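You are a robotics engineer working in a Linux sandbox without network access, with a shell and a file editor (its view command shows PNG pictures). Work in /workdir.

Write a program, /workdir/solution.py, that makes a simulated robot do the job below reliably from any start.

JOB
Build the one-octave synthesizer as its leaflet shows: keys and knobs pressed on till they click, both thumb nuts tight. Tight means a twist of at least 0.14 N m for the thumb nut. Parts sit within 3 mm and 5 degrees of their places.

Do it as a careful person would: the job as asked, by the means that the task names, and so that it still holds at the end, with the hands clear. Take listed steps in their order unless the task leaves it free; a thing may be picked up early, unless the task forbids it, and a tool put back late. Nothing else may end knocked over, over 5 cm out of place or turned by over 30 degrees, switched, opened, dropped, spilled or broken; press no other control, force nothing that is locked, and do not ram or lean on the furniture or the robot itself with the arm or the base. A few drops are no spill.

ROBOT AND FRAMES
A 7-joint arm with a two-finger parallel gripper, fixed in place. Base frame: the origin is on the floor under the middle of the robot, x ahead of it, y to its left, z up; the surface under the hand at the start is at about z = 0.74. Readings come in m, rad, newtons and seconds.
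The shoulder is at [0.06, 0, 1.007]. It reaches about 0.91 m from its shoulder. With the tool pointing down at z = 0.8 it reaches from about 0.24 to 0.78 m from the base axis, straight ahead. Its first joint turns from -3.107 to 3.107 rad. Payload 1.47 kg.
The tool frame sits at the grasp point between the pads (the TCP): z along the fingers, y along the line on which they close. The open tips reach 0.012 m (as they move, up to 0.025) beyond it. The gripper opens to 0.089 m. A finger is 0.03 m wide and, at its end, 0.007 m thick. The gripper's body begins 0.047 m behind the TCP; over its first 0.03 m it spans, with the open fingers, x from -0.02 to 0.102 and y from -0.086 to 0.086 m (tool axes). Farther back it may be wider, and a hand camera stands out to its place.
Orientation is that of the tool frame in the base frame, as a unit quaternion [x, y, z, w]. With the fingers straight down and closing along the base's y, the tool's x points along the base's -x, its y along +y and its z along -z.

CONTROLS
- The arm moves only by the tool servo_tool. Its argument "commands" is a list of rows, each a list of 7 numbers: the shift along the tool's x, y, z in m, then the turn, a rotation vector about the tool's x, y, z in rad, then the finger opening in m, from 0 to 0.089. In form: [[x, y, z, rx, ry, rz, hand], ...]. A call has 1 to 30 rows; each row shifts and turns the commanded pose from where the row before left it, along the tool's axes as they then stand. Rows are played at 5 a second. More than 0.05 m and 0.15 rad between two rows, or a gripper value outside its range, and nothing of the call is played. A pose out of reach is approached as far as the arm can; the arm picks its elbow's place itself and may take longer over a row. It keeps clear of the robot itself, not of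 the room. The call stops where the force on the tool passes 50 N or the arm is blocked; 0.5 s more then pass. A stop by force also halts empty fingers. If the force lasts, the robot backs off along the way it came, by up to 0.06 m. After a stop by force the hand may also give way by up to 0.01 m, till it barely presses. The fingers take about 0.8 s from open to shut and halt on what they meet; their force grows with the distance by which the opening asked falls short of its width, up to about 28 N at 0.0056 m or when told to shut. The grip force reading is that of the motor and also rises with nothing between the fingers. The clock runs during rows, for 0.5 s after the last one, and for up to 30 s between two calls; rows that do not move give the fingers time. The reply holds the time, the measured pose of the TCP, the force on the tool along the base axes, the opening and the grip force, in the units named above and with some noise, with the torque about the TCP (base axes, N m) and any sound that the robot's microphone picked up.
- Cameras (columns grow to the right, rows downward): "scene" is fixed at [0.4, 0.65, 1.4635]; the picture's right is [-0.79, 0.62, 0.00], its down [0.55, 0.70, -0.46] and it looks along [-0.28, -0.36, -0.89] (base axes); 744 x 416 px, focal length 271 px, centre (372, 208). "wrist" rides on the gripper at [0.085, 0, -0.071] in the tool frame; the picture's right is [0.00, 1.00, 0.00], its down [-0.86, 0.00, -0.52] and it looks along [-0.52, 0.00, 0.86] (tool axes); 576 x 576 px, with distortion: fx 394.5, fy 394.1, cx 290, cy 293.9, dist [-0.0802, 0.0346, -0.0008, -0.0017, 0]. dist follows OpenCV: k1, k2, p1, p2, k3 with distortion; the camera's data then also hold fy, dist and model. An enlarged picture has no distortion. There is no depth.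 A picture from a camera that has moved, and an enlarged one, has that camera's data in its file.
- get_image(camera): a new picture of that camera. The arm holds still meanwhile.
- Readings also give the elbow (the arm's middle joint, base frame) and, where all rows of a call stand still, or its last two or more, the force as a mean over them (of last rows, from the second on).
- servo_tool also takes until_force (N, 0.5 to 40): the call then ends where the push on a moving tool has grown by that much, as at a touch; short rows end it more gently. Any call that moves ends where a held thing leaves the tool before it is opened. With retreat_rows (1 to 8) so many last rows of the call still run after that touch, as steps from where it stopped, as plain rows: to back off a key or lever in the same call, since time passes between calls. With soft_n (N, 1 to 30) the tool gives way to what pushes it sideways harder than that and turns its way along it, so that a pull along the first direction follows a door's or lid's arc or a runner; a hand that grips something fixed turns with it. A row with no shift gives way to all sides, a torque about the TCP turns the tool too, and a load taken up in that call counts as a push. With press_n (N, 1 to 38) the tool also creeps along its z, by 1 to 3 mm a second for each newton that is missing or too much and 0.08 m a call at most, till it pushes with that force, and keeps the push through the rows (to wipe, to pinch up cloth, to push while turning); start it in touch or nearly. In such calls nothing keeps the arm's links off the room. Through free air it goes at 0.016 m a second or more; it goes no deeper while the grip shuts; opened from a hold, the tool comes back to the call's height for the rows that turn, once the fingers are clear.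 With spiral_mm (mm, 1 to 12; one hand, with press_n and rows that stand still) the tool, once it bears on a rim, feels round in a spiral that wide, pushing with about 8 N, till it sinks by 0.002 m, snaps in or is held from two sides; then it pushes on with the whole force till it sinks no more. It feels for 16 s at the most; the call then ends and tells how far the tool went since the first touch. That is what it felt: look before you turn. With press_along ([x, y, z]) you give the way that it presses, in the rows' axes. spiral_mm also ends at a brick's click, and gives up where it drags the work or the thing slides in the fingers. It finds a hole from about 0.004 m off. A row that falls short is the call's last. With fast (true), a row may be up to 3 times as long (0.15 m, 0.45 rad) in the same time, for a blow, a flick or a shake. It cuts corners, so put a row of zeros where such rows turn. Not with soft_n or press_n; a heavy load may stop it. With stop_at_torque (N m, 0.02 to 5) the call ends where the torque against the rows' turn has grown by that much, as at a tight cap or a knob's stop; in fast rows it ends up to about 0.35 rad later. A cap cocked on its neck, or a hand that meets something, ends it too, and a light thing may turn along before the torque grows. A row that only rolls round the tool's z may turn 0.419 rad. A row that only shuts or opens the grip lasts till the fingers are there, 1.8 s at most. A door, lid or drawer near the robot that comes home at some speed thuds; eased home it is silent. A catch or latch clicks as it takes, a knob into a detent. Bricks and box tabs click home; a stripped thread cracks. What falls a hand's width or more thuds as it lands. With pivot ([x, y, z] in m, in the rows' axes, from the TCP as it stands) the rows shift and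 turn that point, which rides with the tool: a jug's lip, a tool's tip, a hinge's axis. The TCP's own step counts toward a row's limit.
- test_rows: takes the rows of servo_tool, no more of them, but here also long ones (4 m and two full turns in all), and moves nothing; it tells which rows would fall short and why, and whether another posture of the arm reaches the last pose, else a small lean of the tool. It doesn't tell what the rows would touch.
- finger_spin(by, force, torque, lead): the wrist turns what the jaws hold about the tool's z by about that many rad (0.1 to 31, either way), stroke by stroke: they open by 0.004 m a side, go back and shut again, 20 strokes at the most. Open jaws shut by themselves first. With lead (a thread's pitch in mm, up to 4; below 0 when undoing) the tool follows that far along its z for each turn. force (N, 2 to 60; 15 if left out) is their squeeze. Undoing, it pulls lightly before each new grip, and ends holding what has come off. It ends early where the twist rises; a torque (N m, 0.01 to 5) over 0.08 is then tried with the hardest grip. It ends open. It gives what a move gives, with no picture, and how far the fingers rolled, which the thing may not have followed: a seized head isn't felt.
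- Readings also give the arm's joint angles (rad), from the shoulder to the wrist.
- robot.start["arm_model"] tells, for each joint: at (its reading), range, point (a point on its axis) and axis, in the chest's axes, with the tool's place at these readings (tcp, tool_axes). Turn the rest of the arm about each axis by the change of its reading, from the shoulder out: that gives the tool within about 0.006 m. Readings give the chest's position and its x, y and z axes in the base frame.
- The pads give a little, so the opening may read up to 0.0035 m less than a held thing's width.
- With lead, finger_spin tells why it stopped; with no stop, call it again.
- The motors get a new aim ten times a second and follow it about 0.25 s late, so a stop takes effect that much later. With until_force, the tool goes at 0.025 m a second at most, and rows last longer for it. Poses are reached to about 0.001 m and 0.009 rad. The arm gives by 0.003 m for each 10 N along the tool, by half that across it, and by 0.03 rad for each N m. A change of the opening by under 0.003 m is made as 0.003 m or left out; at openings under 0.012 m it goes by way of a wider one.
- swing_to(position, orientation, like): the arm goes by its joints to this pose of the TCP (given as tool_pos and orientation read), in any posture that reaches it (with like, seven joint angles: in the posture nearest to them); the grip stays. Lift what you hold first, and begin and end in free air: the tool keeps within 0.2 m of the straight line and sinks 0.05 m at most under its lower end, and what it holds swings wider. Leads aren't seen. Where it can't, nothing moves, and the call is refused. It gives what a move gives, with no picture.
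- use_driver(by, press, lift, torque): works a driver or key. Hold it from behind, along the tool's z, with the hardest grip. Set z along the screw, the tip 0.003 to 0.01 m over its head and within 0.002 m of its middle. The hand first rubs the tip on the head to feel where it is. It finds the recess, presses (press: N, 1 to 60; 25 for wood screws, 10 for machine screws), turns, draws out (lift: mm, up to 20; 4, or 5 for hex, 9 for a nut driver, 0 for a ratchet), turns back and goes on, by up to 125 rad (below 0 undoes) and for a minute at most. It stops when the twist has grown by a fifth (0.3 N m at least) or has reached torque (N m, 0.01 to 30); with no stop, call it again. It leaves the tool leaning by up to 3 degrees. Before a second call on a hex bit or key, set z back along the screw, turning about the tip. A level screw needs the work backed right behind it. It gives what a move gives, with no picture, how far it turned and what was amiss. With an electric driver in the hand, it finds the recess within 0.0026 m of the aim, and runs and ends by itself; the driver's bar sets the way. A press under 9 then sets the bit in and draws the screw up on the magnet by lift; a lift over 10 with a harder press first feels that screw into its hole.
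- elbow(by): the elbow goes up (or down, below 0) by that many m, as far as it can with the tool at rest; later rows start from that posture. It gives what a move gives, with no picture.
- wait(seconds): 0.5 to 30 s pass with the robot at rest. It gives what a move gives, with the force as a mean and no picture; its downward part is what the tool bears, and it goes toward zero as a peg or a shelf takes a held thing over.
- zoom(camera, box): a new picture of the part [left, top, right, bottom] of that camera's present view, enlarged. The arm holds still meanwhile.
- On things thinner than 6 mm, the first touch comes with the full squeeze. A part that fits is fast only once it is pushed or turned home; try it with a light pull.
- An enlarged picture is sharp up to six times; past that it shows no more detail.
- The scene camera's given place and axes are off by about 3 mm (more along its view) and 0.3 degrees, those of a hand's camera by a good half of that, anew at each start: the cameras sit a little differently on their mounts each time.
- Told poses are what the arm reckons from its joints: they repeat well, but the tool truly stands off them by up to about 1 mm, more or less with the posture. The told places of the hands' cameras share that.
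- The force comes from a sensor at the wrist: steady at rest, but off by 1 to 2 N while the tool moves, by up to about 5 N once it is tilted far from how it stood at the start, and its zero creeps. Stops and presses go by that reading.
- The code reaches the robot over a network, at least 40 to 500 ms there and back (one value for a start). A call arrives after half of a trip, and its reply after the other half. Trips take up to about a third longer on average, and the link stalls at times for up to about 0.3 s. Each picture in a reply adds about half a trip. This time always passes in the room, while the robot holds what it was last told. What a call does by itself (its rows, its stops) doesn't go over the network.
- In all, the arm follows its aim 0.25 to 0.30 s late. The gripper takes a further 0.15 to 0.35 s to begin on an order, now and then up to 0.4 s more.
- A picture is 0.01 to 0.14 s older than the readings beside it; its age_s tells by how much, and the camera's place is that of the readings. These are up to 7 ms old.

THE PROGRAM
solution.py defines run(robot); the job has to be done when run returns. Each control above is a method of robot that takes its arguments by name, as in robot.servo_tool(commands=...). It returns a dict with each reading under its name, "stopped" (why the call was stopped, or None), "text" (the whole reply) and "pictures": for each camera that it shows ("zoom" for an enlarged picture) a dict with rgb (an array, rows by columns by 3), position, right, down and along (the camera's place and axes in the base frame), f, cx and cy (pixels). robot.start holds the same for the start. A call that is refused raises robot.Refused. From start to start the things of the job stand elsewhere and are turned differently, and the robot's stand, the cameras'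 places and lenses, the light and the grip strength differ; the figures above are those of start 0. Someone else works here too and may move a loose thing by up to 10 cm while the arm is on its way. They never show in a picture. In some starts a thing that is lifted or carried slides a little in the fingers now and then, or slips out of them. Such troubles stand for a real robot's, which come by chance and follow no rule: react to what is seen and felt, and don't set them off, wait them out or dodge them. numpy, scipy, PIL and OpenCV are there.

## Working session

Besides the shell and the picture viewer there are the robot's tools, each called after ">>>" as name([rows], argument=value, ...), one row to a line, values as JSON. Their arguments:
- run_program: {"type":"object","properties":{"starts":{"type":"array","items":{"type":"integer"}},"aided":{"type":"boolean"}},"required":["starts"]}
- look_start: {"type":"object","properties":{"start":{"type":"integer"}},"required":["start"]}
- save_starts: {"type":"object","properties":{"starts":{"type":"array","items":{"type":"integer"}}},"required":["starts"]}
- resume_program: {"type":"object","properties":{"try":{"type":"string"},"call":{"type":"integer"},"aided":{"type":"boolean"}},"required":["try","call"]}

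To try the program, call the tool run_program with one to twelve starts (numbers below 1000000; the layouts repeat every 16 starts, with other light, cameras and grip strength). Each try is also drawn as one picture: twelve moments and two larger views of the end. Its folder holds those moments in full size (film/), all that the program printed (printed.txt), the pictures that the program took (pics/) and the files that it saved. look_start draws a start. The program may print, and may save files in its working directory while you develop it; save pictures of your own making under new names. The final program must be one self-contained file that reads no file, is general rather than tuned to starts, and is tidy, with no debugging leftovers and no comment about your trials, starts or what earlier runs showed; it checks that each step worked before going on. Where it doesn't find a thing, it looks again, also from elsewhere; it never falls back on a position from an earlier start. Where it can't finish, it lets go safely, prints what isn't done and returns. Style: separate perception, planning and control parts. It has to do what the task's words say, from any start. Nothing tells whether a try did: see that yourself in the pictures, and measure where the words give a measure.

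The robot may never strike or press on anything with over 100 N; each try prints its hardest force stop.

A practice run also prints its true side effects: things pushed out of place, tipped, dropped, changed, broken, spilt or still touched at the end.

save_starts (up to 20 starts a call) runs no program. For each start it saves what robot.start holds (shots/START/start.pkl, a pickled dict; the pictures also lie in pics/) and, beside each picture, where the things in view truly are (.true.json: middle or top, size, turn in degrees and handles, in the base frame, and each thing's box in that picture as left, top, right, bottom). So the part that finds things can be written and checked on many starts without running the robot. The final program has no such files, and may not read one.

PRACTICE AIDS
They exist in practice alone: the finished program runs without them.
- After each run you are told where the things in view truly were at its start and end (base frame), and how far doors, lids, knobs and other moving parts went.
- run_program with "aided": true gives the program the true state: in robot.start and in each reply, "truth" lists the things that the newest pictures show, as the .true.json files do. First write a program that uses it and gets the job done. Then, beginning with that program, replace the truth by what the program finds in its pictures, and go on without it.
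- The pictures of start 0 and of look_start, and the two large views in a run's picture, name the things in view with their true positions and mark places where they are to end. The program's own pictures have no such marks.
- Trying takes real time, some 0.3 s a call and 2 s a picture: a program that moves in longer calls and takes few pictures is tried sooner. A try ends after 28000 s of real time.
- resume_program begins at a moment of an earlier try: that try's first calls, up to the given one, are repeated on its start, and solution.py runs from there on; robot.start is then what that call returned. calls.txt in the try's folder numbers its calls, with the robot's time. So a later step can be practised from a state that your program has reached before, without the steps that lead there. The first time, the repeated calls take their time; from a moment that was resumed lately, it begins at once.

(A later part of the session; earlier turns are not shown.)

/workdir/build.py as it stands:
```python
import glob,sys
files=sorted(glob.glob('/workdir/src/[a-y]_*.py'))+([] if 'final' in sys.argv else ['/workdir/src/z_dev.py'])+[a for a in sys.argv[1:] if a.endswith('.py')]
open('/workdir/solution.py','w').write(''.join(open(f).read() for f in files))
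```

```bash
cd /workdir && cat src/a_geometry.py src/b_kit.py
```

```text
"""Builds the one-octave synthesizer from the parts that lie on the table.

The file has five parts: geometry, the kit, perception, planning and control; the job itself comes last.
Poses are 4 x 4 matrices in the base frame. Lengths are in metres, except in the drawings of shapes (mm).
"""
import re
from collections import Counter
from contextlib import suppress
from dataclasses import dataclass, replace
from functools import cache, cached_property
from itertools import product

import cv2
import numpy as np
from scipy import ndimage
from scipy.optimize import least_squares
from scipy.spatial.transform import Rotation

# ======================================================================================================
# Geometry
# ======================================================================================================

MM = 0.001
DEG = np.pi / 180
TABLE_Z = 0.7402
TABLE_SIZE = 1.0, 0.68
UP = np.array([0.0, 0.0, 1.0])


def shift(x=0.0, y=0.0, z=0.0):
    pose = np.eye(4)
    pose[:3, 3] = x, y, z
    return pose


def turn(x=0.0, y=0.0, z=0.0):
    """The pose that turns by the rotation vector (x, y, z)."""
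    pose = np.eye(4)
    pose[:3, :3] = cv2.Rodrigues(np.array([x, y, z], float))[0]
    return pose


def nudge(twist):
    return shift(*twist[:3]) @ turn(*twist[3:])


def inverse(pose):
    result = np.eye(4)
    result[:3, :3] = pose[:3, :3].T
    result[:3, 3] = -pose[:3, 3] @ pose[:3, :3]
    return result


def trued(pose):
    """The pose without the rounding errors that pile up in a rotation matrix."""
    return shift(*pose[:3, 3]) @ turn(*Rotation.from_matrix(pose[:3, :3]).as_rotvec())


def transform(pose, points):
    return np.asarray(points) @ pose[:3, :3].T + pose[:3, 3]


def difference(start, end):
    """The shift and the rotation vector that lead from one pose to another, in the axes of the first."""
    step = inverse(start) @ end
    return np.r_[step[:3, 3], Rotation.from_matrix(step[:3, :3]).as_rotvec()]


def gap(start, end):
    """The distance and the angle between two poses."""
    twist = difference(start, end)
    return np.linalg.norm(twist[:3]), np.linalg.norm(twist[3:])


def heading(vector):
    return np.arctan2(vector[1], vector[0])


def wrap(angle):
    return (angle + np.pi) % (2 * np.pi) - np.pi


def unit(vectors):
    return vectors / (np.linalg.norm(vectors, axis=-1, keepdims=True) + 1e-12)


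def upending(axis):
    """The least turn that makes an axis point up."""
    return turn(*Rotation.align_vectors([UP], [axis])[0].as_rotvec())


def hand_down(yaw, pitch=0.0):
    """The tool pointing down with its camera side along `yaw`; a pitch above zero raises the camera."""
    return turn(z=yaw) @ turn(x=np.pi) @ turn(y=pitch)


class Solid:
    """A convex body between a lower and an upper outline, both counter-clockwise seen from above.

    Its upright edges may be `rounded` and its top edges `domed`; such edges only show where they are its outline.
    """

    def __init__(self, lower, upper, z0, z1, rounded=False, domed=False):
        n = len(lower)
        low, high = np.c_[lower, np.full(n, z0)] * MM, np.c_[upper, np.full(n, z1)] * MM
        sides = unit(np.cross(np.roll(low, -1, 0) - low, high - low))
        self.drawing = lower, upper, z0, z1, rounded, domed
        self.corners = np.vstack([low, high])
        self.normals = np.vstack([sides, -UP, UP])
        self.offsets = np.r_[(sides * low).sum(1), -z0 * MM, z1 * MM]
        self.edges = []
        for i in range(n):
            j = (i + 1) % n
            self.edges += [(low[i], low[j], sides[i], -UP, False), (high[i], high[j], sides[i], UP, domed),
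                           (low[j], high[j], sides[i], sides[j], rounded)]

    def moved(self, x, y, z):
        lower, upper, z0, z1, *finish = self.drawing
        return Solid(lower + (x, y), upper + (x, y), z0 + z, z1 + z, *finish)

    def distance(self, points):
        """How far the points are outside the farthest face; negative inside."""
        return (points @ self.normals.T - self.offsets).max(-1)

    def hides(self, points, eye):
        """Tells for each point whether its line of sight passes through the solid."""
        outside = points @ self.normals.T - self.offsets + 0.1 * MM
        rate = (eye - points) @ self.normals.T
        crossing = -outside / np.where(np.abs(rate) < 1e-12, 1e-12, rate)
        enter = np.where(rate < 0, crossing, 0).max(1)
        leave = np.where(rate >= 0, crossing, 1).min(1)
        return np.maximum(enter, 0) < leave


def rectangle(x0, x1, y0, y1):
    return np.array([[x0, y0], [x1, y0], [x1, y1], [x0, y1]], float)


def box(x0, x1, y0, y1, z0, z1):
    return Solid(rectangle(x0, x1, y0, y1), rectangle(x0, x1, y0, y1), z0, z1)


def cylinder(x, y, radius, z0, z1, top_radius=None):
    angles = np.linspace(0, 2 * np.pi, 24 if radius > 3 else 12, endpoint=False)
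    circle = np.c_[np.cos(angles), np.sin(angles)]
    return Solid([x, y] + radius * circle, [x, y] + (top_radius or radius) * circle, z0, z1, True, bool(top_radius))


class Shape:
    """Solids, and circles drawn on them, with points along all edges that a camera can see."""

    def __init__(self, solids, circles=(), spacing=2.0):
        self.solids, self.circles = solids, circles
        self.corners = np.vstack([solid.corners for solid in solids])
        self.low, self.high = self.corners.min(0), self.corners.max(0)
        self.centre = (self.low + self.high) / 2
        samples = []
        for solid in solids:
            own = np.vstack([self._sample(*edge, spacing * MM) for edge in solid.edges])
            for other in solids:
                if other is not solid:
                    own = own[other.distance(own[:, :3]) > 0.01 * MM]
            samples.append(own)
        for x, y, z, radius in circles:
            rim = cylinder(x, y, radius, z - 1, z).edges[1::3] if z else cylinder(x, y, radius, 0, 1).edges[::3]
            for start, end, _, normal, _ in rim:
                samples.append(self._sample(start, end, normal, normal, False, spacing * MM))
        samples = np.vstack(samples)
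        self.points, self.tangents, self.face_a, self.face_b = np.split(samples[:, :12], 4, axis=1)
        self.rounded = samples[:, 12] > 0

    def contains(self, points):
        return np.min([solid.distance(points) for solid in self.solids], axis=0) < 0.2 * MM

    @cached_property
    def bulk(self):
        """Points that fill the shape evenly."""
        counts = np.int32((self.high - self.low) / (2 * MM)) + 2
        points = np.stack(np.meshgrid(*map(np.linspace, self.low, self.high, counts)), -1).reshape(-1, 3)
        return points[self.contains(points)]

    @staticmethod
    def _sample(start, end, face_a, face_b, rounded, spacing):
        count = max(1, round(np.linalg.norm(end - start) / spacing))
        points = start + np.outer((np.arange(count) + 0.5) / count, end - start)
        return np.c_[points, np.tile(np.r_[unit(end - start), face_a, face_b, rounded], (count, 1))]


@dataclass(eq=False)
class Thing:
    """A shape at a place."""
    kind: str
    shape: Shape
    pose: np.ndarray
    evidence: float = 0.0  # that it points the way its pose says, where its shape doesn't tell

    @property
    def centre(self):
        return transform(self.pose, self.shape.centre)

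    @property
    def corners(self):
        return transform(self.pose, self.shape.corners)

    @property
    def points(self):
        return transform(self.pose, self.shape.points)

    @property
    def upright(self):
        return self.pose[2, 2] > 0.97

    @property
    def height(self):
        return np.ptp(self.corners[:, 2])

    @property
    def topples(self):
        """Tells whether it stands so tall that the least push would have it over."""
        return self.height > 0.15

    @property
    def grounded(self):
        """Tells whether it lies on the table, rather than on or against something."""
        return np.abs(self.pose[2, :3]).max() > np.cos(6.5 * DEG) and self.corners[:, 2].min() < TABLE_Z + 3 * MM

    def at(self, pose):
        return replace(self, pose=pose)

    def moved(self, offset):
        return self.at(shift(*offset) @ self.pose)

    def levelled(self):
        """The thing turned about its centre so that the axis nearest to upright is upright."""
        axis = self.pose[:3, np.abs(self.pose[2, :3]).argmax()]
        return self.at(shift(*self.centre) @ upending(axis * np.sign(axis[2])) @ shift(*-self.centre) @ self.pose)

    def hides(self, points, eye):
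        """Tells for each point whether its line of sight passes through the thing."""
        points, eye = (transform(inverse(self.pose), place) for place in (points, eye))
        hidden = np.zeros(len(points), bool)
        for solid in self.shape.solids:
            hidden[~hidden] = solid.hides(points[~hidden], eye)
        return hidden

    def distance(self, points, far=0.1):
        """How near the nearest of the points comes, up to `far`."""
        local = transform(inverse(self.pose), points)
        local = local[((local > self.shape.low - far) & (local < self.shape.high + far)).all(1)]
        return min(solid.distance(local).min(initial=far) for solid in self.shape.solids) if len(local) else far


# ======================================================================================================
# The kit. In the case's frame x runs to the right along the keyboard and y to the back, with the origin
# on the table under the middle of the rear row of pins. A part's origin is the middle of its underside.
# ======================================================================================================

KEY_PITCH = 23.5
BLACK_X = [(i - 3) * KEY_PITCH for i in (0, 1, 3, 4, 5)]
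WHITE_X = [(i - 3.5) * KEY_PITCH for i in range(8)]
WHITE_ORDER = ["CF key", "DGA key", "EB key", "CF key", "DGA key", "DGA key", "EB key", "END key"]
KNOB_X = {"red knob": -60, "yellow knob": -20, "green knob": 20, "blue knob": 60}
STUD_X = [-106.5, 106.5]
ROUND = ["thumb nut", *KNOB_X]


def white_key(tail_left, tail_right):
    return Shape([box(-11.25, 11.25, -57.25, -15.7, 0, 18), box(tail_left, tail_right, -15.7, 57.25, 0, 18)])


def black_key():
    cap = Solid(rectangle(-6, 6, -35.75, 13.3), rectangle(-5.2, 5.2, -31.75, 13.3), 18, 28)
    return Shape([box(-6, 6, -35.75, 35.75, 0, 18), cap])


def knob():
    solids = [cylinder(0, 0, 9.6, 0, 14.8, top_radius=9.6), cylinder(0, 0, 9.5, 14.8, 17.8, top_radius=7.2)]
    return Shape(solids, [(0, 0, 0, 3)])


def panel():
    rings = [(x, 9, 12, radius) for x in KNOB_X.values() for radius in (4, 10.5, 13)]
    return Shape([box(-117.5, 117.5, -28, 28, 0, 12)], rings + [(x, 6, 12, 3.1) for x in STUD_X], spacing=3)


def empty_case():
    walls = [box(-117.5, -95.5, -109.5, 50.5, 0, 35), box(95.5, 117.5, -109.5, 50.5, 0, 35),
             box(-95.4, 95.4, 14, 50.5, 0, 35), box(-95.4, 95.4, -109.5, -104.5, 0, 22),
             box(-95.4, 95.4, -104.5, 14, 0, 16)]
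    pins = [cylinder(x, y, 2, 16, 25) for xs, ys in ((WHITE_X, (0, -83)), (BLACK_X, (0, -48)))
            for x in xs for y in ys]
    posts = [cylinder(x, 30, 3, 35, 58) for x in KNOB_X.values()] + [cylinder(x, 27, 2.5, 35, 57) for x in STUD_X]
    return Shape(walls + pins + posts, spacing=3)


SHAPES = {"case": empty_case(), "panel": panel(), "black key": black_key(), "CF key": white_key(-11.25, 4.75),
          "DGA key": white_key(-4.75, 4.75), "EB key": white_key(-4.75, 11.25),
          "END key": Shape([box(-11.25, 11.25, -57.25, 57.25, 0, 18)]),
          "thumb nut": Shape([cylinder(0, 0, 10.5, 4, 15), cylinder(0, 0, 6.3, 0, 4)],
                             [(0, 0, 0, 2.8), (0, 0, 15, 2.8)]),
          **{kind: knob() for kind in KNOB_X}}
# The room that the leaflet takes up; it leans back from the line y = 0.
LEAFLET = Shape([Solid(rectangle(-211, 211, -9, 200), rectangle(-232, 232, 147, 200), 0, 270)], spacing=12)


@dataclass(frozen=True)
class Fitting:
    """How a kind of part is held and put on. Heights are those of its underside above the table, in mm."""
    pinch: tuple  # where the finger tips hold it, in its own frame
    yaws: tuple  # the directions of the camera side in that frame, in degrees
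    hover: float  # just clear of everything under it
    engaged: float  # it only gets this low with its holes on their pins
    release: float
    press_y: float = 0  # where it is pressed, from its middle
    forces: tuple = ()  # the pushes to try until it clicks


ANY_WAY = tuple(range(90, 450, 30))
FITTINGS = {"black key": Fitting((0, 0, 15), (90,), 36, 24.5, 20, -8, (12, 18, 26)),
            "panel": Fitting((0, 0, 6), (0, 180), 65, 50, 40.5, -14),
            "thumb nut": Fitting((0, 0, 4), ANY_WAY, 64, 55, 50.5),
            **dict.fromkeys(WHITE_ORDER, Fitting((0, -33, 12.5), (90,), 48, 24.5, 22, -33, (14, 20, 28))),
            **dict.fromkeys(KNOB_X, Fitting((0, 0, 4), ANY_WAY, 65, 54, 49.5, 0, (24, 30, 36)))}


@dataclass(frozen=True)
class Step:
    name: str
    kind: str
    place: tuple  # in the case's frame, mm

    def pose(self, case, height=None):
        """The part's pose in its place, or at a height straight above it."""
        x, y, z = self.place
        return case.pose @ shift(x * MM, y * MM, (z if height is None else height) * MM)


STEPS = [*(Step(f"black key {i + 1}", "black key", (x, -24, 16)) for i, x in enumerate(BLACK_X)),
         *(Step(f"white key {i + 1} ({note})", kind, (x, -45.5, 16))
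           for i, (note, kind, x) in enumerate(zip("CDEFGABC", WHITE_ORDER, WHITE_X))),
         Step("panel", "panel", (0, 21, 35)),
         *(Step(f"{side} thumb nut", "thumb nut", (x, 27, 47)) for side, x in zip(("left", "right"), STUD_X)),
         *(Step(kind, kind, (x, 30, 48)) for kind, x in KNOB_X.items())]


@cache
def assembly(count):
    """The case with the parts of the first steps on it."""
    solids, circles = list(SHAPES["case"].solids), []
    for step in STEPS[:count]:
        solids += [solid.moved(*step.place) for solid in SHAPES[step.kind].solids]
        circles += [np.add(circle, (*step.place, 0)) for circle in SHAPES[step.kind].circles if circle[2]]
    return Shape(solids, circles, spacing=3)


def lying(thing, x, y, yaw=0.0):
    """The thing turned by `yaw` and set on the table with its centre over (x, y)."""
    thing = thing.at(turn(z=yaw) @ thing.pose)
    return thing.moved([*(x, y) - thing.centre[:2], TABLE_Z - thing.corners[:, 2].min()])


def tipped_flat(thing):
    """The thing as it lies after tipping over its lowest edge on to the nearest face."""
    flat = lying(thing.levelled(), *thing.centre[:2])
    low = thing.corners[:, 2] < thing.corners[:, 2].min() + MM
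    return flat.moved((thing.corners - flat.corners)[low].mean(0) * (1, 1, 0))


def settled(thing):
    """The thing tilted and lowered till it rests on the table."""
    thing = thing.levelled()
    middle = transform(thing.pose, thing.shape.bulk.mean(0))
    corners = thing.corners - middle
    slopes = np.array(list(product(np.arange(-20, 21) / 200, repeat=2)))
    heights = (-corners[:, 2] - slopes @ corners[:, :2].T).max(1)
    best = np.argmin(heights + 0.5 * MM * np.linalg.norm(slopes, axis=1))
    tilted = thing.at(inverse(upending([*-slopes[best], 1])) @ thing.pose)
    return lying(tilted, *thing.centre[:2])


@cache
def rests(kind, fallen=False):
    """A thing of this kind in each of the ways in which it is laid out, or in which it can lie after a fall."""
    rolls = [0, 90, -90] if kind == "black key" else [0]
    if fallen:
        rolls = [0, 90, 180] if kind in ROUND else [0, 90, -90, 180]
    things = [Thing(kind, SHAPES[kind], turn(y=roll * DEG)) for roll in rolls]
    return [settled(thing) if kind in WHITE_ORDER else thing for thing in things]


def tip_length(opening):
    """How far the finger tips reach beyond the TCP."""
    return np.interp(opening / MM, [0, 12, 22, 35, 56, 72, 89], [24.3, 25.2, 25.3, 24.6, 21.9, 17.9, 12.5]) * MM


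@cache
def hand_shape(opening):
    """The hand in the tool's frame, for an opening in whole millimetres."""
    tip, inner = tip_length(opening * MM) / MM, opening / 2
    elbow = 53 + 0.375 * opening
    solids = [box(-22, 32, -52, 52, -75, -47), box(-22, 32, -52, 52, -150, -75), cylinder(0, 0, 46, -260, -130),
              box(-55, -22, -19, 19, -118, -76), box(32, 100, -15, 15, -105, -62), box(100, 112, -15, 15, -105, -72)]
    for side in (-1, 1):
        def outline(half_width, near, far):
            return rectangle(-half_width, half_width, *sorted([side * near, side * far]))

        solids += [Solid(outline(15, inner, inner + 7), outline(15, inner, inner + 7), tip - 13, tip),
                   Solid(outline(14, inner, inner + 18), outline(14, inner, inner + 13.5), tip - 36, tip - 13),
                   Solid(outline(16, 15, elbow), outline(15, inner + 1, inner + 19), -45, tip - 36),
                   Solid(outline(16, 15, elbow), outline(16, 15, elbow), -68, -45)]
    return Shape(solids, spacing=5)


def hand(pose, opening):
    return Thing("hand", hand_shape(round(opening / MM)), pose)
```

```bash
cd /workdir && cat src/c_view.py
```

```text
# ======================================================================================================
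# Perception
# ======================================================================================================

class View:
    """A picture with its camera. `mount` corrects the camera's told place, in the camera's own axes."""

    def __init__(self, picture, mount):
        self.rgb = picture["rgb"]
        self.hand, self.load = None, []  # the hand and what it holds, where they stood for the picture
        self.size = np.array(self.rgb.shape[1::-1])
        axes = np.array([picture["right"], picture["down"], picture["along"]]).T
        self.told = shift(*picture["position"])
        self.told[:3, :3] = Rotation.from_matrix(axes).as_matrix()
        self.pose = self.told @ mount
        self.focal = np.array([picture["f"], picture.get("fy", picture["f"])])
        self.middle = np.array([picture["cx"], picture["cy"]])
        self.distortion = np.array(picture.get("dist", np.zeros(5)), float)

    @property
    def eye(self):
        return self.pose[:3, 3]

    @property
    def pixels(self):
        return np.indices(self.size[::-1])[::-1].reshape(2, -1).T

    def project(self, points):
        local = (np.asarray(points) - self.eye) @ self.pose[:3, :3]
        depth = np.maximum(local[..., 2], 0.005)
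        x, y = local[..., 0] / depth, local[..., 1] / depth
        k1, k2, p1, p2, _ = self.distortion
        square = np.minimum(x * x + y * y, 2.0)
        gain = 1 + k1 * square + k2 * square ** 2
        return np.stack([x * gain + 2 * p1 * x * y + p2 * (square + 2 * x * x),
                         y * gain + 2 * p2 * x * y + p1 * (square + 2 * y * y)], -1) * self.focal + self.middle

    def shows(self, points, border=2):
        pixels = self.project(points)
        return ((pixels > border) & (pixels < self.size - 1 - border)).all(-1)

    def locate(self, pixels, z):
        """The points at height z that these pixels show."""
        matrix = np.array([[self.focal[0], 0, self.middle[0]], [0, self.focal[1], self.middle[1]], [0, 0, 1]])
        flat = cv2.undistortPoints(np.array(pixels, float).reshape(-1, 1, 2), matrix, self.distortion)[:, 0]
        rays = np.c_[flat, np.ones(len(flat))] @ self.pose[:3, :3].T
        return self.eye + rays * (z - self.eye[2]) / np.minimum(rays[:, 2:], -1e-3)

    def silhouette(self, things):
        mask = np.zeros(self.rgb.shape[:2], np.uint8)
        for thing in things:
            for solid in thing.shape.solids:
                corners = transform(thing.pose, solid.corners)
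                if ((corners - self.eye) @ self.pose[:3, 2] > 0.01).all():
                    cv2.fillConvexPoly(mask, cv2.convexHull(np.int32(self.project(corners) * 16)), 1, shift=4)
        return mask > 0

    @cached_property
    def smooth(self):
        return cv2.GaussianBlur(self.rgb.astype(np.float32), (0, 0), 0.8)

    @cached_property
    def tint(self):
        """How much greener and how much warmer than the table each pixel is, whatever the light on it."""
        red, green, blue = cv2.GaussianBlur(np.log(np.float32(self.rgb) + 4), (0, 0), 1.0).transpose(2, 0, 1)
        tint = np.dstack([2 * green - red - blue, red - blue])
        pixels = np.indices(self.size // 8).reshape(2, -1).T * 8
        samples = tint[tuple(pixels.T[::-1])]
        near = np.linalg.norm(self.locate(pixels, TABLE_Z)[:, :2], axis=1) < 0.8
        greenish = near & (np.abs(samples - (0.35, -0.15)) < (0.2, 0.3)).all(1)
        return tint - (np.median(samples[greenish], axis=0) if greenish.mean() > 0.03 else (0.32, -0.14))

    @cached_property
    def bare(self):
        """The pixels that have the colour of the table; in glare its green runs over, and it looks paler."""
        red, green, _ = self.smooth.transpose(2, 0, 1)
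        pale = (green > 251) & (green > red + 2.5) & (self.tint[..., 0] < 0)
        return np.hypot(self.tint[..., 0] / np.where(pale, 0.22, 0.13), self.tint[..., 1] / 0.33) < 1

    @cached_property
    def clear(self):
        """The pixels that the hand leaves free."""
        return ~grow(self.silhouette([self.hand] if self.hand else []), 5)

    def patch(self, pose, half_width, half_length):
        """The grey picture, at 4 pixels to the mm, of a rectangle round a pose; None if it isn't all in view."""
        across, along = np.meshgrid(*[np.arange(-half, half + 0.1, 0.25) for half in (half_width, half_length)])
        points = transform(pose, np.stack([across, along, np.zeros_like(along)], -1) * MM)
        pixels = np.float32(self.project(points))
        if self.shows(points).all() and cv2.remap(np.uint8(self.clear), pixels, None, cv2.INTER_NEAREST).all():
            return cv2.remap(self.smooth, pixels, None, cv2.INTER_LINEAR).mean(2)
        return None

    def change(self, earlier, z):
        """How much each pixel differs from an earlier picture from about the same place, whatever the exposure."""
        sources = np.float32(earlier.project(self.locate(self.pixels, z))).reshape(*self.size[::-1], 2)
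        before = cv2.remap(earlier.smooth, sources, None, cv2.INTER_LINEAR, borderMode=cv2.BORDER_REPLICATE)
        before, now = np.log(before + 10), np.log(self.smooth + 10)
        now -= np.median((now - before)[self.clear], axis=0)
        return np.maximum(now - cv2.dilate(before, np.ones((5, 5))), cv2.erode(before, np.ones((5, 5))) - now).max(2)


def disc(radius):
    return cv2.getStructuringElement(cv2.MORPH_ELLIPSE, (2 * radius + 1, 2 * radius + 1))


def grow(mask, pixels):
    return cv2.dilate(np.uint8(mask), disc(pixels)) > 0


def shrink(mask, pixels):
    return ~grow(~mask, pixels)


class Edges:
    """The edges of a thing that a view should show, each with the picture's contrast across it."""

    def __init__(self, view, thing, others, span):
        shape = thing.shape
        sight = unit(transform(inverse(thing.pose), view.eye) - shape.points)
        facing_a, facing_b = (sight * shape.face_a).sum(1), (sight * shape.face_b).sum(1)
        outline = facing_a * facing_b < 0
        index = np.nonzero(outline | ((facing_a > 0) & ~shape.rounded))[0]
        points = transform(thing.pose, shape.points[index])
        pixels = view.project(points)
        seen = view.shows(points, 4)
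        seen[seen] = view.clear[tuple(np.int32(pixels[seen]).T[::-1])]
        for blocker in (thing, *others):
            seen[seen] = ~blocker.hides(points[seen], view.eye)
        index = index[seen]
        self.own, self.points, self.pixels = shape.points[index], points[seen], pixels[seen]
        self.outline = outline[index] | ((shape.face_a * shape.face_b).sum(1)[index] > 0.999)
        along = unit(view.project(transform(thing.pose, self.own + 0.1 * MM * shape.tangents[index])) - self.pixels)
        self.across = along[:, ::-1] * (-1, 1)
        self.rate = np.stack([((view.project(self.points + 0.1 * MM * axis) - self.pixels) * self.across).sum(1)
                              for axis in np.eye(3)], 1) / (0.1 * MM)
        self.offsets = np.arange(-span, span + 0.25, 0.5)
        self.contrast = self._contrast(view, along) if len(index) else np.zeros((0, len(self.offsets)))

    def _contrast(self, view, along):
        steps = np.r_[self.offsets[0] - 0.5, self.offsets, self.offsets[-1] + 0.5]
        line = self.pixels[:, None] + steps[:, None] * self.across[:, None]
        colours = np.mean([cv2.remap(view.smooth, np.float32(line + side * along[:, None]), None, cv2.INTER_LINEAR,
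                                     borderMode=cv2.BORDER_REPLICATE) for side in (-1.5, 0, 1.5)], axis=0)
        return np.linalg.norm(colours[:, 2:] - colours[:, :-2], axis=2)

    def sensitivity(self, frame):
        """By how many pixels each edge moves for a shift along, or a turn about, each axis of the frame."""
        axes = frame[:3, :3]
        return np.c_[self.rate @ axes, np.cross(self.points - frame[:3, 3], self.rate) @ axes]

    def ridges(self):
        """The strength, 0 to 1, of the contrast wherever it peaks."""
        peaks = self.contrast >= ndimage.maximum_filter1d(self.contrast, 5, axis=1)
        peaks[:, [0, -1]] = False
        return peaks * self.contrast ** 2 / (self.contrast ** 2 + 5.0 ** 2)

    def nearest(self, tolerance):
        """The offset and the strength of the best contrast peak near each edge."""
        ridges = self.ridges()
        merit = ridges * np.sqrt(self.contrast) * np.exp(-0.5 * (self.offsets / tolerance) ** 2)
        rows, best = np.arange(len(merit)), np.clip(merit.argmax(1), 1, len(self.offsets) - 2)
        left, top, right = (self.contrast[rows, best + i] for i in (-1, 0, 1))
        between = np.clip(0.5 * (left - right) / np.minimum(left - 2 * top + right, -1e-6), -1, 1)
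        offset = self.offsets[best] + 0.5 * between
        return offset, ridges[rows, best] / (1 + (offset / tolerance) ** 2) ** 2


@dataclass
class Fit:
    thing: Thing
    support: float  # the share of its edges that the picture confirms


def best_twist(view, thing, frame, reach, others):
    """Searches the whole reach for the twist that puts most edges on contrast."""
    leverage = Edges(view, thing, others, 1).sensitivity(frame)
    if len(leverage) < 6:
        return np.zeros(6)
    extent = np.percentile(np.abs(leverage), 90, axis=0) * reach
    edges = Edges(view, thing, others, int(min(np.linalg.norm(extent) + 4, 120)))
    step = 1.5
    while np.prod(2 * (counts := np.int32(extent / step + 0.5)) + 1.0) > 25000:
        step *= 1.1
    grid = np.stack(np.meshgrid(*[np.arange(-n, n + 1) / max(n, 1) for n in counts]), -1).reshape(-1, 6)
    blur = max(1.2, 0.6 * step)
    some = slice(None, None, 1 + len(leverage) // 200)
    merit = np.minimum(1, 5 * blur * ndimage.gaussian_filter1d(edges.ridges()[some], 2 * blur, axis=1))
    merit *= np.where(edges.outline[some], 1, 0.5)[:, None]
    columns = np.float32(grid * reach) @ np.float32(2 * leverage[some].T) + len(edges.offsets) / 2
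    columns = np.clip(np.int32(columns), 0, len(edges.offsets) - 1)
    score = merit[np.arange(len(merit)), columns].mean(1) - 0.02 * (grid ** 2).sum(1)
    return grid[score.argmax()] * reach


def refine(views, thing, frame, reach, others=(), twist=np.zeros(6)):
    """Draws the thing on to the nearest edges in all the views, starting from a twist in the frame's axes."""
    def moved():
        return thing.at(trued(frame @ nudge(twist) @ inverse(frame) @ thing.pose))

    for tolerance in (3.0, 2.0, 1.2, 1.2):
        found = [edges for view in views if (edges := Edges(view, moved(), others, 6)).outline.sum() >= 6]
        if not found:
            return Fit(thing, 0.0)
        offset, weight = np.hstack([edges.nearest(tolerance) for edges in found])
        rates = np.vstack([edges.sensitivity(shift(*frame[:3, :3] @ twist[:3]) @ frame) for edges in found]) * reach
        trust = weight * min(1, 100 * len(found) / len(weight))
        share = np.divide(twist, reach, out=np.zeros(6), where=reach > 0)
        twist = twist + reach * np.linalg.solve(rates.T @ (rates * trust[:, None]) + 4 * np.eye(6),
                                                rates.T @ (trust * offset) - 4 * share)
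    return Fit(moved(), float(np.mean(weight > 0.2)))


def fit(view, thing, frame, reach, others=()):
    """Moves the thing on to its edges in the picture, by about `reach` at most along and about the frame's axes."""
    reach = np.asarray(reach, float)
    return refine([view], thing, frame, reach, others, best_twist(view, thing, frame, reach, others))


def turns_unseen(thing):
    """Tells whether the thing looks the same however it is turned on the table."""
    return thing.kind in ROUND and abs(thing.pose[2, 2]) > 0.9


def fit_on_table(view, thing, distance, angle, others=()):
    angle = 0 if turns_unseen(thing) else angle
    return fit(view, thing, shift(*thing.centre), [distance, distance, 0, 0, 0, angle], others)


def fit_lengthwise(view, thing, others):
    """Searches along a long part's own axes; in a search askew to them, its sides outweigh its ends."""
    along = heading(thing.pose[:3, np.abs(thing.pose[2, :3]).argmin()])
    return fit(view, thing, shift(*thing.centre) @ turn(z=along), [0.008, 0.008, 0, 0, 0, DEG], others)
```

```bash
cd /workdir && python3 build.py final && cp solution.py bak/solution_044.py && md5sum solution.py && wc -l solution.py && python3 - <<'EOF'
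import ast,re,collections
s=open('/workdir/solution.py').read(); t=ast.parse(s)
names=[n.name for n in ast.walk(t) if isinstance(n,(ast.FunctionDef,ast.ClassDef))]+[x.id for n in t.body if isinstance(n,ast.Assign) for x in n.targets if isinstance(x,ast.Name)]
for n in set(names):
    if len(re.findall(r'\b'+n+r'\b',s))<2 and not n.startswith('__'): print('unused',n)
for m in ('re','Counter','suppress','dataclass','replace','cache','cached_property','product','cv2','ndimage','least_squares','Rotation'):
    if len(re.findall(r'\b'+m+r'\b',s))<2: print('unused import',m)
print([l for l in s.splitlines() if len(l)>120])
EOF
grep -n -i -E "truth|open\(|pickle|trial|start [0-9]|run [0-9]|earlier run|debug|print\(" solution.py
```

```text
d3460fe0aada0e712fe45c4dbb95ce46  solution.py
2333 solution.py
[]
2292:                print(f"{step.name}: {trouble}")
2330:        print(f"Gave up: {trouble}")
2333:    print("Not done: " + ", ".join(left) if left else "The synthesizer is built.")
```

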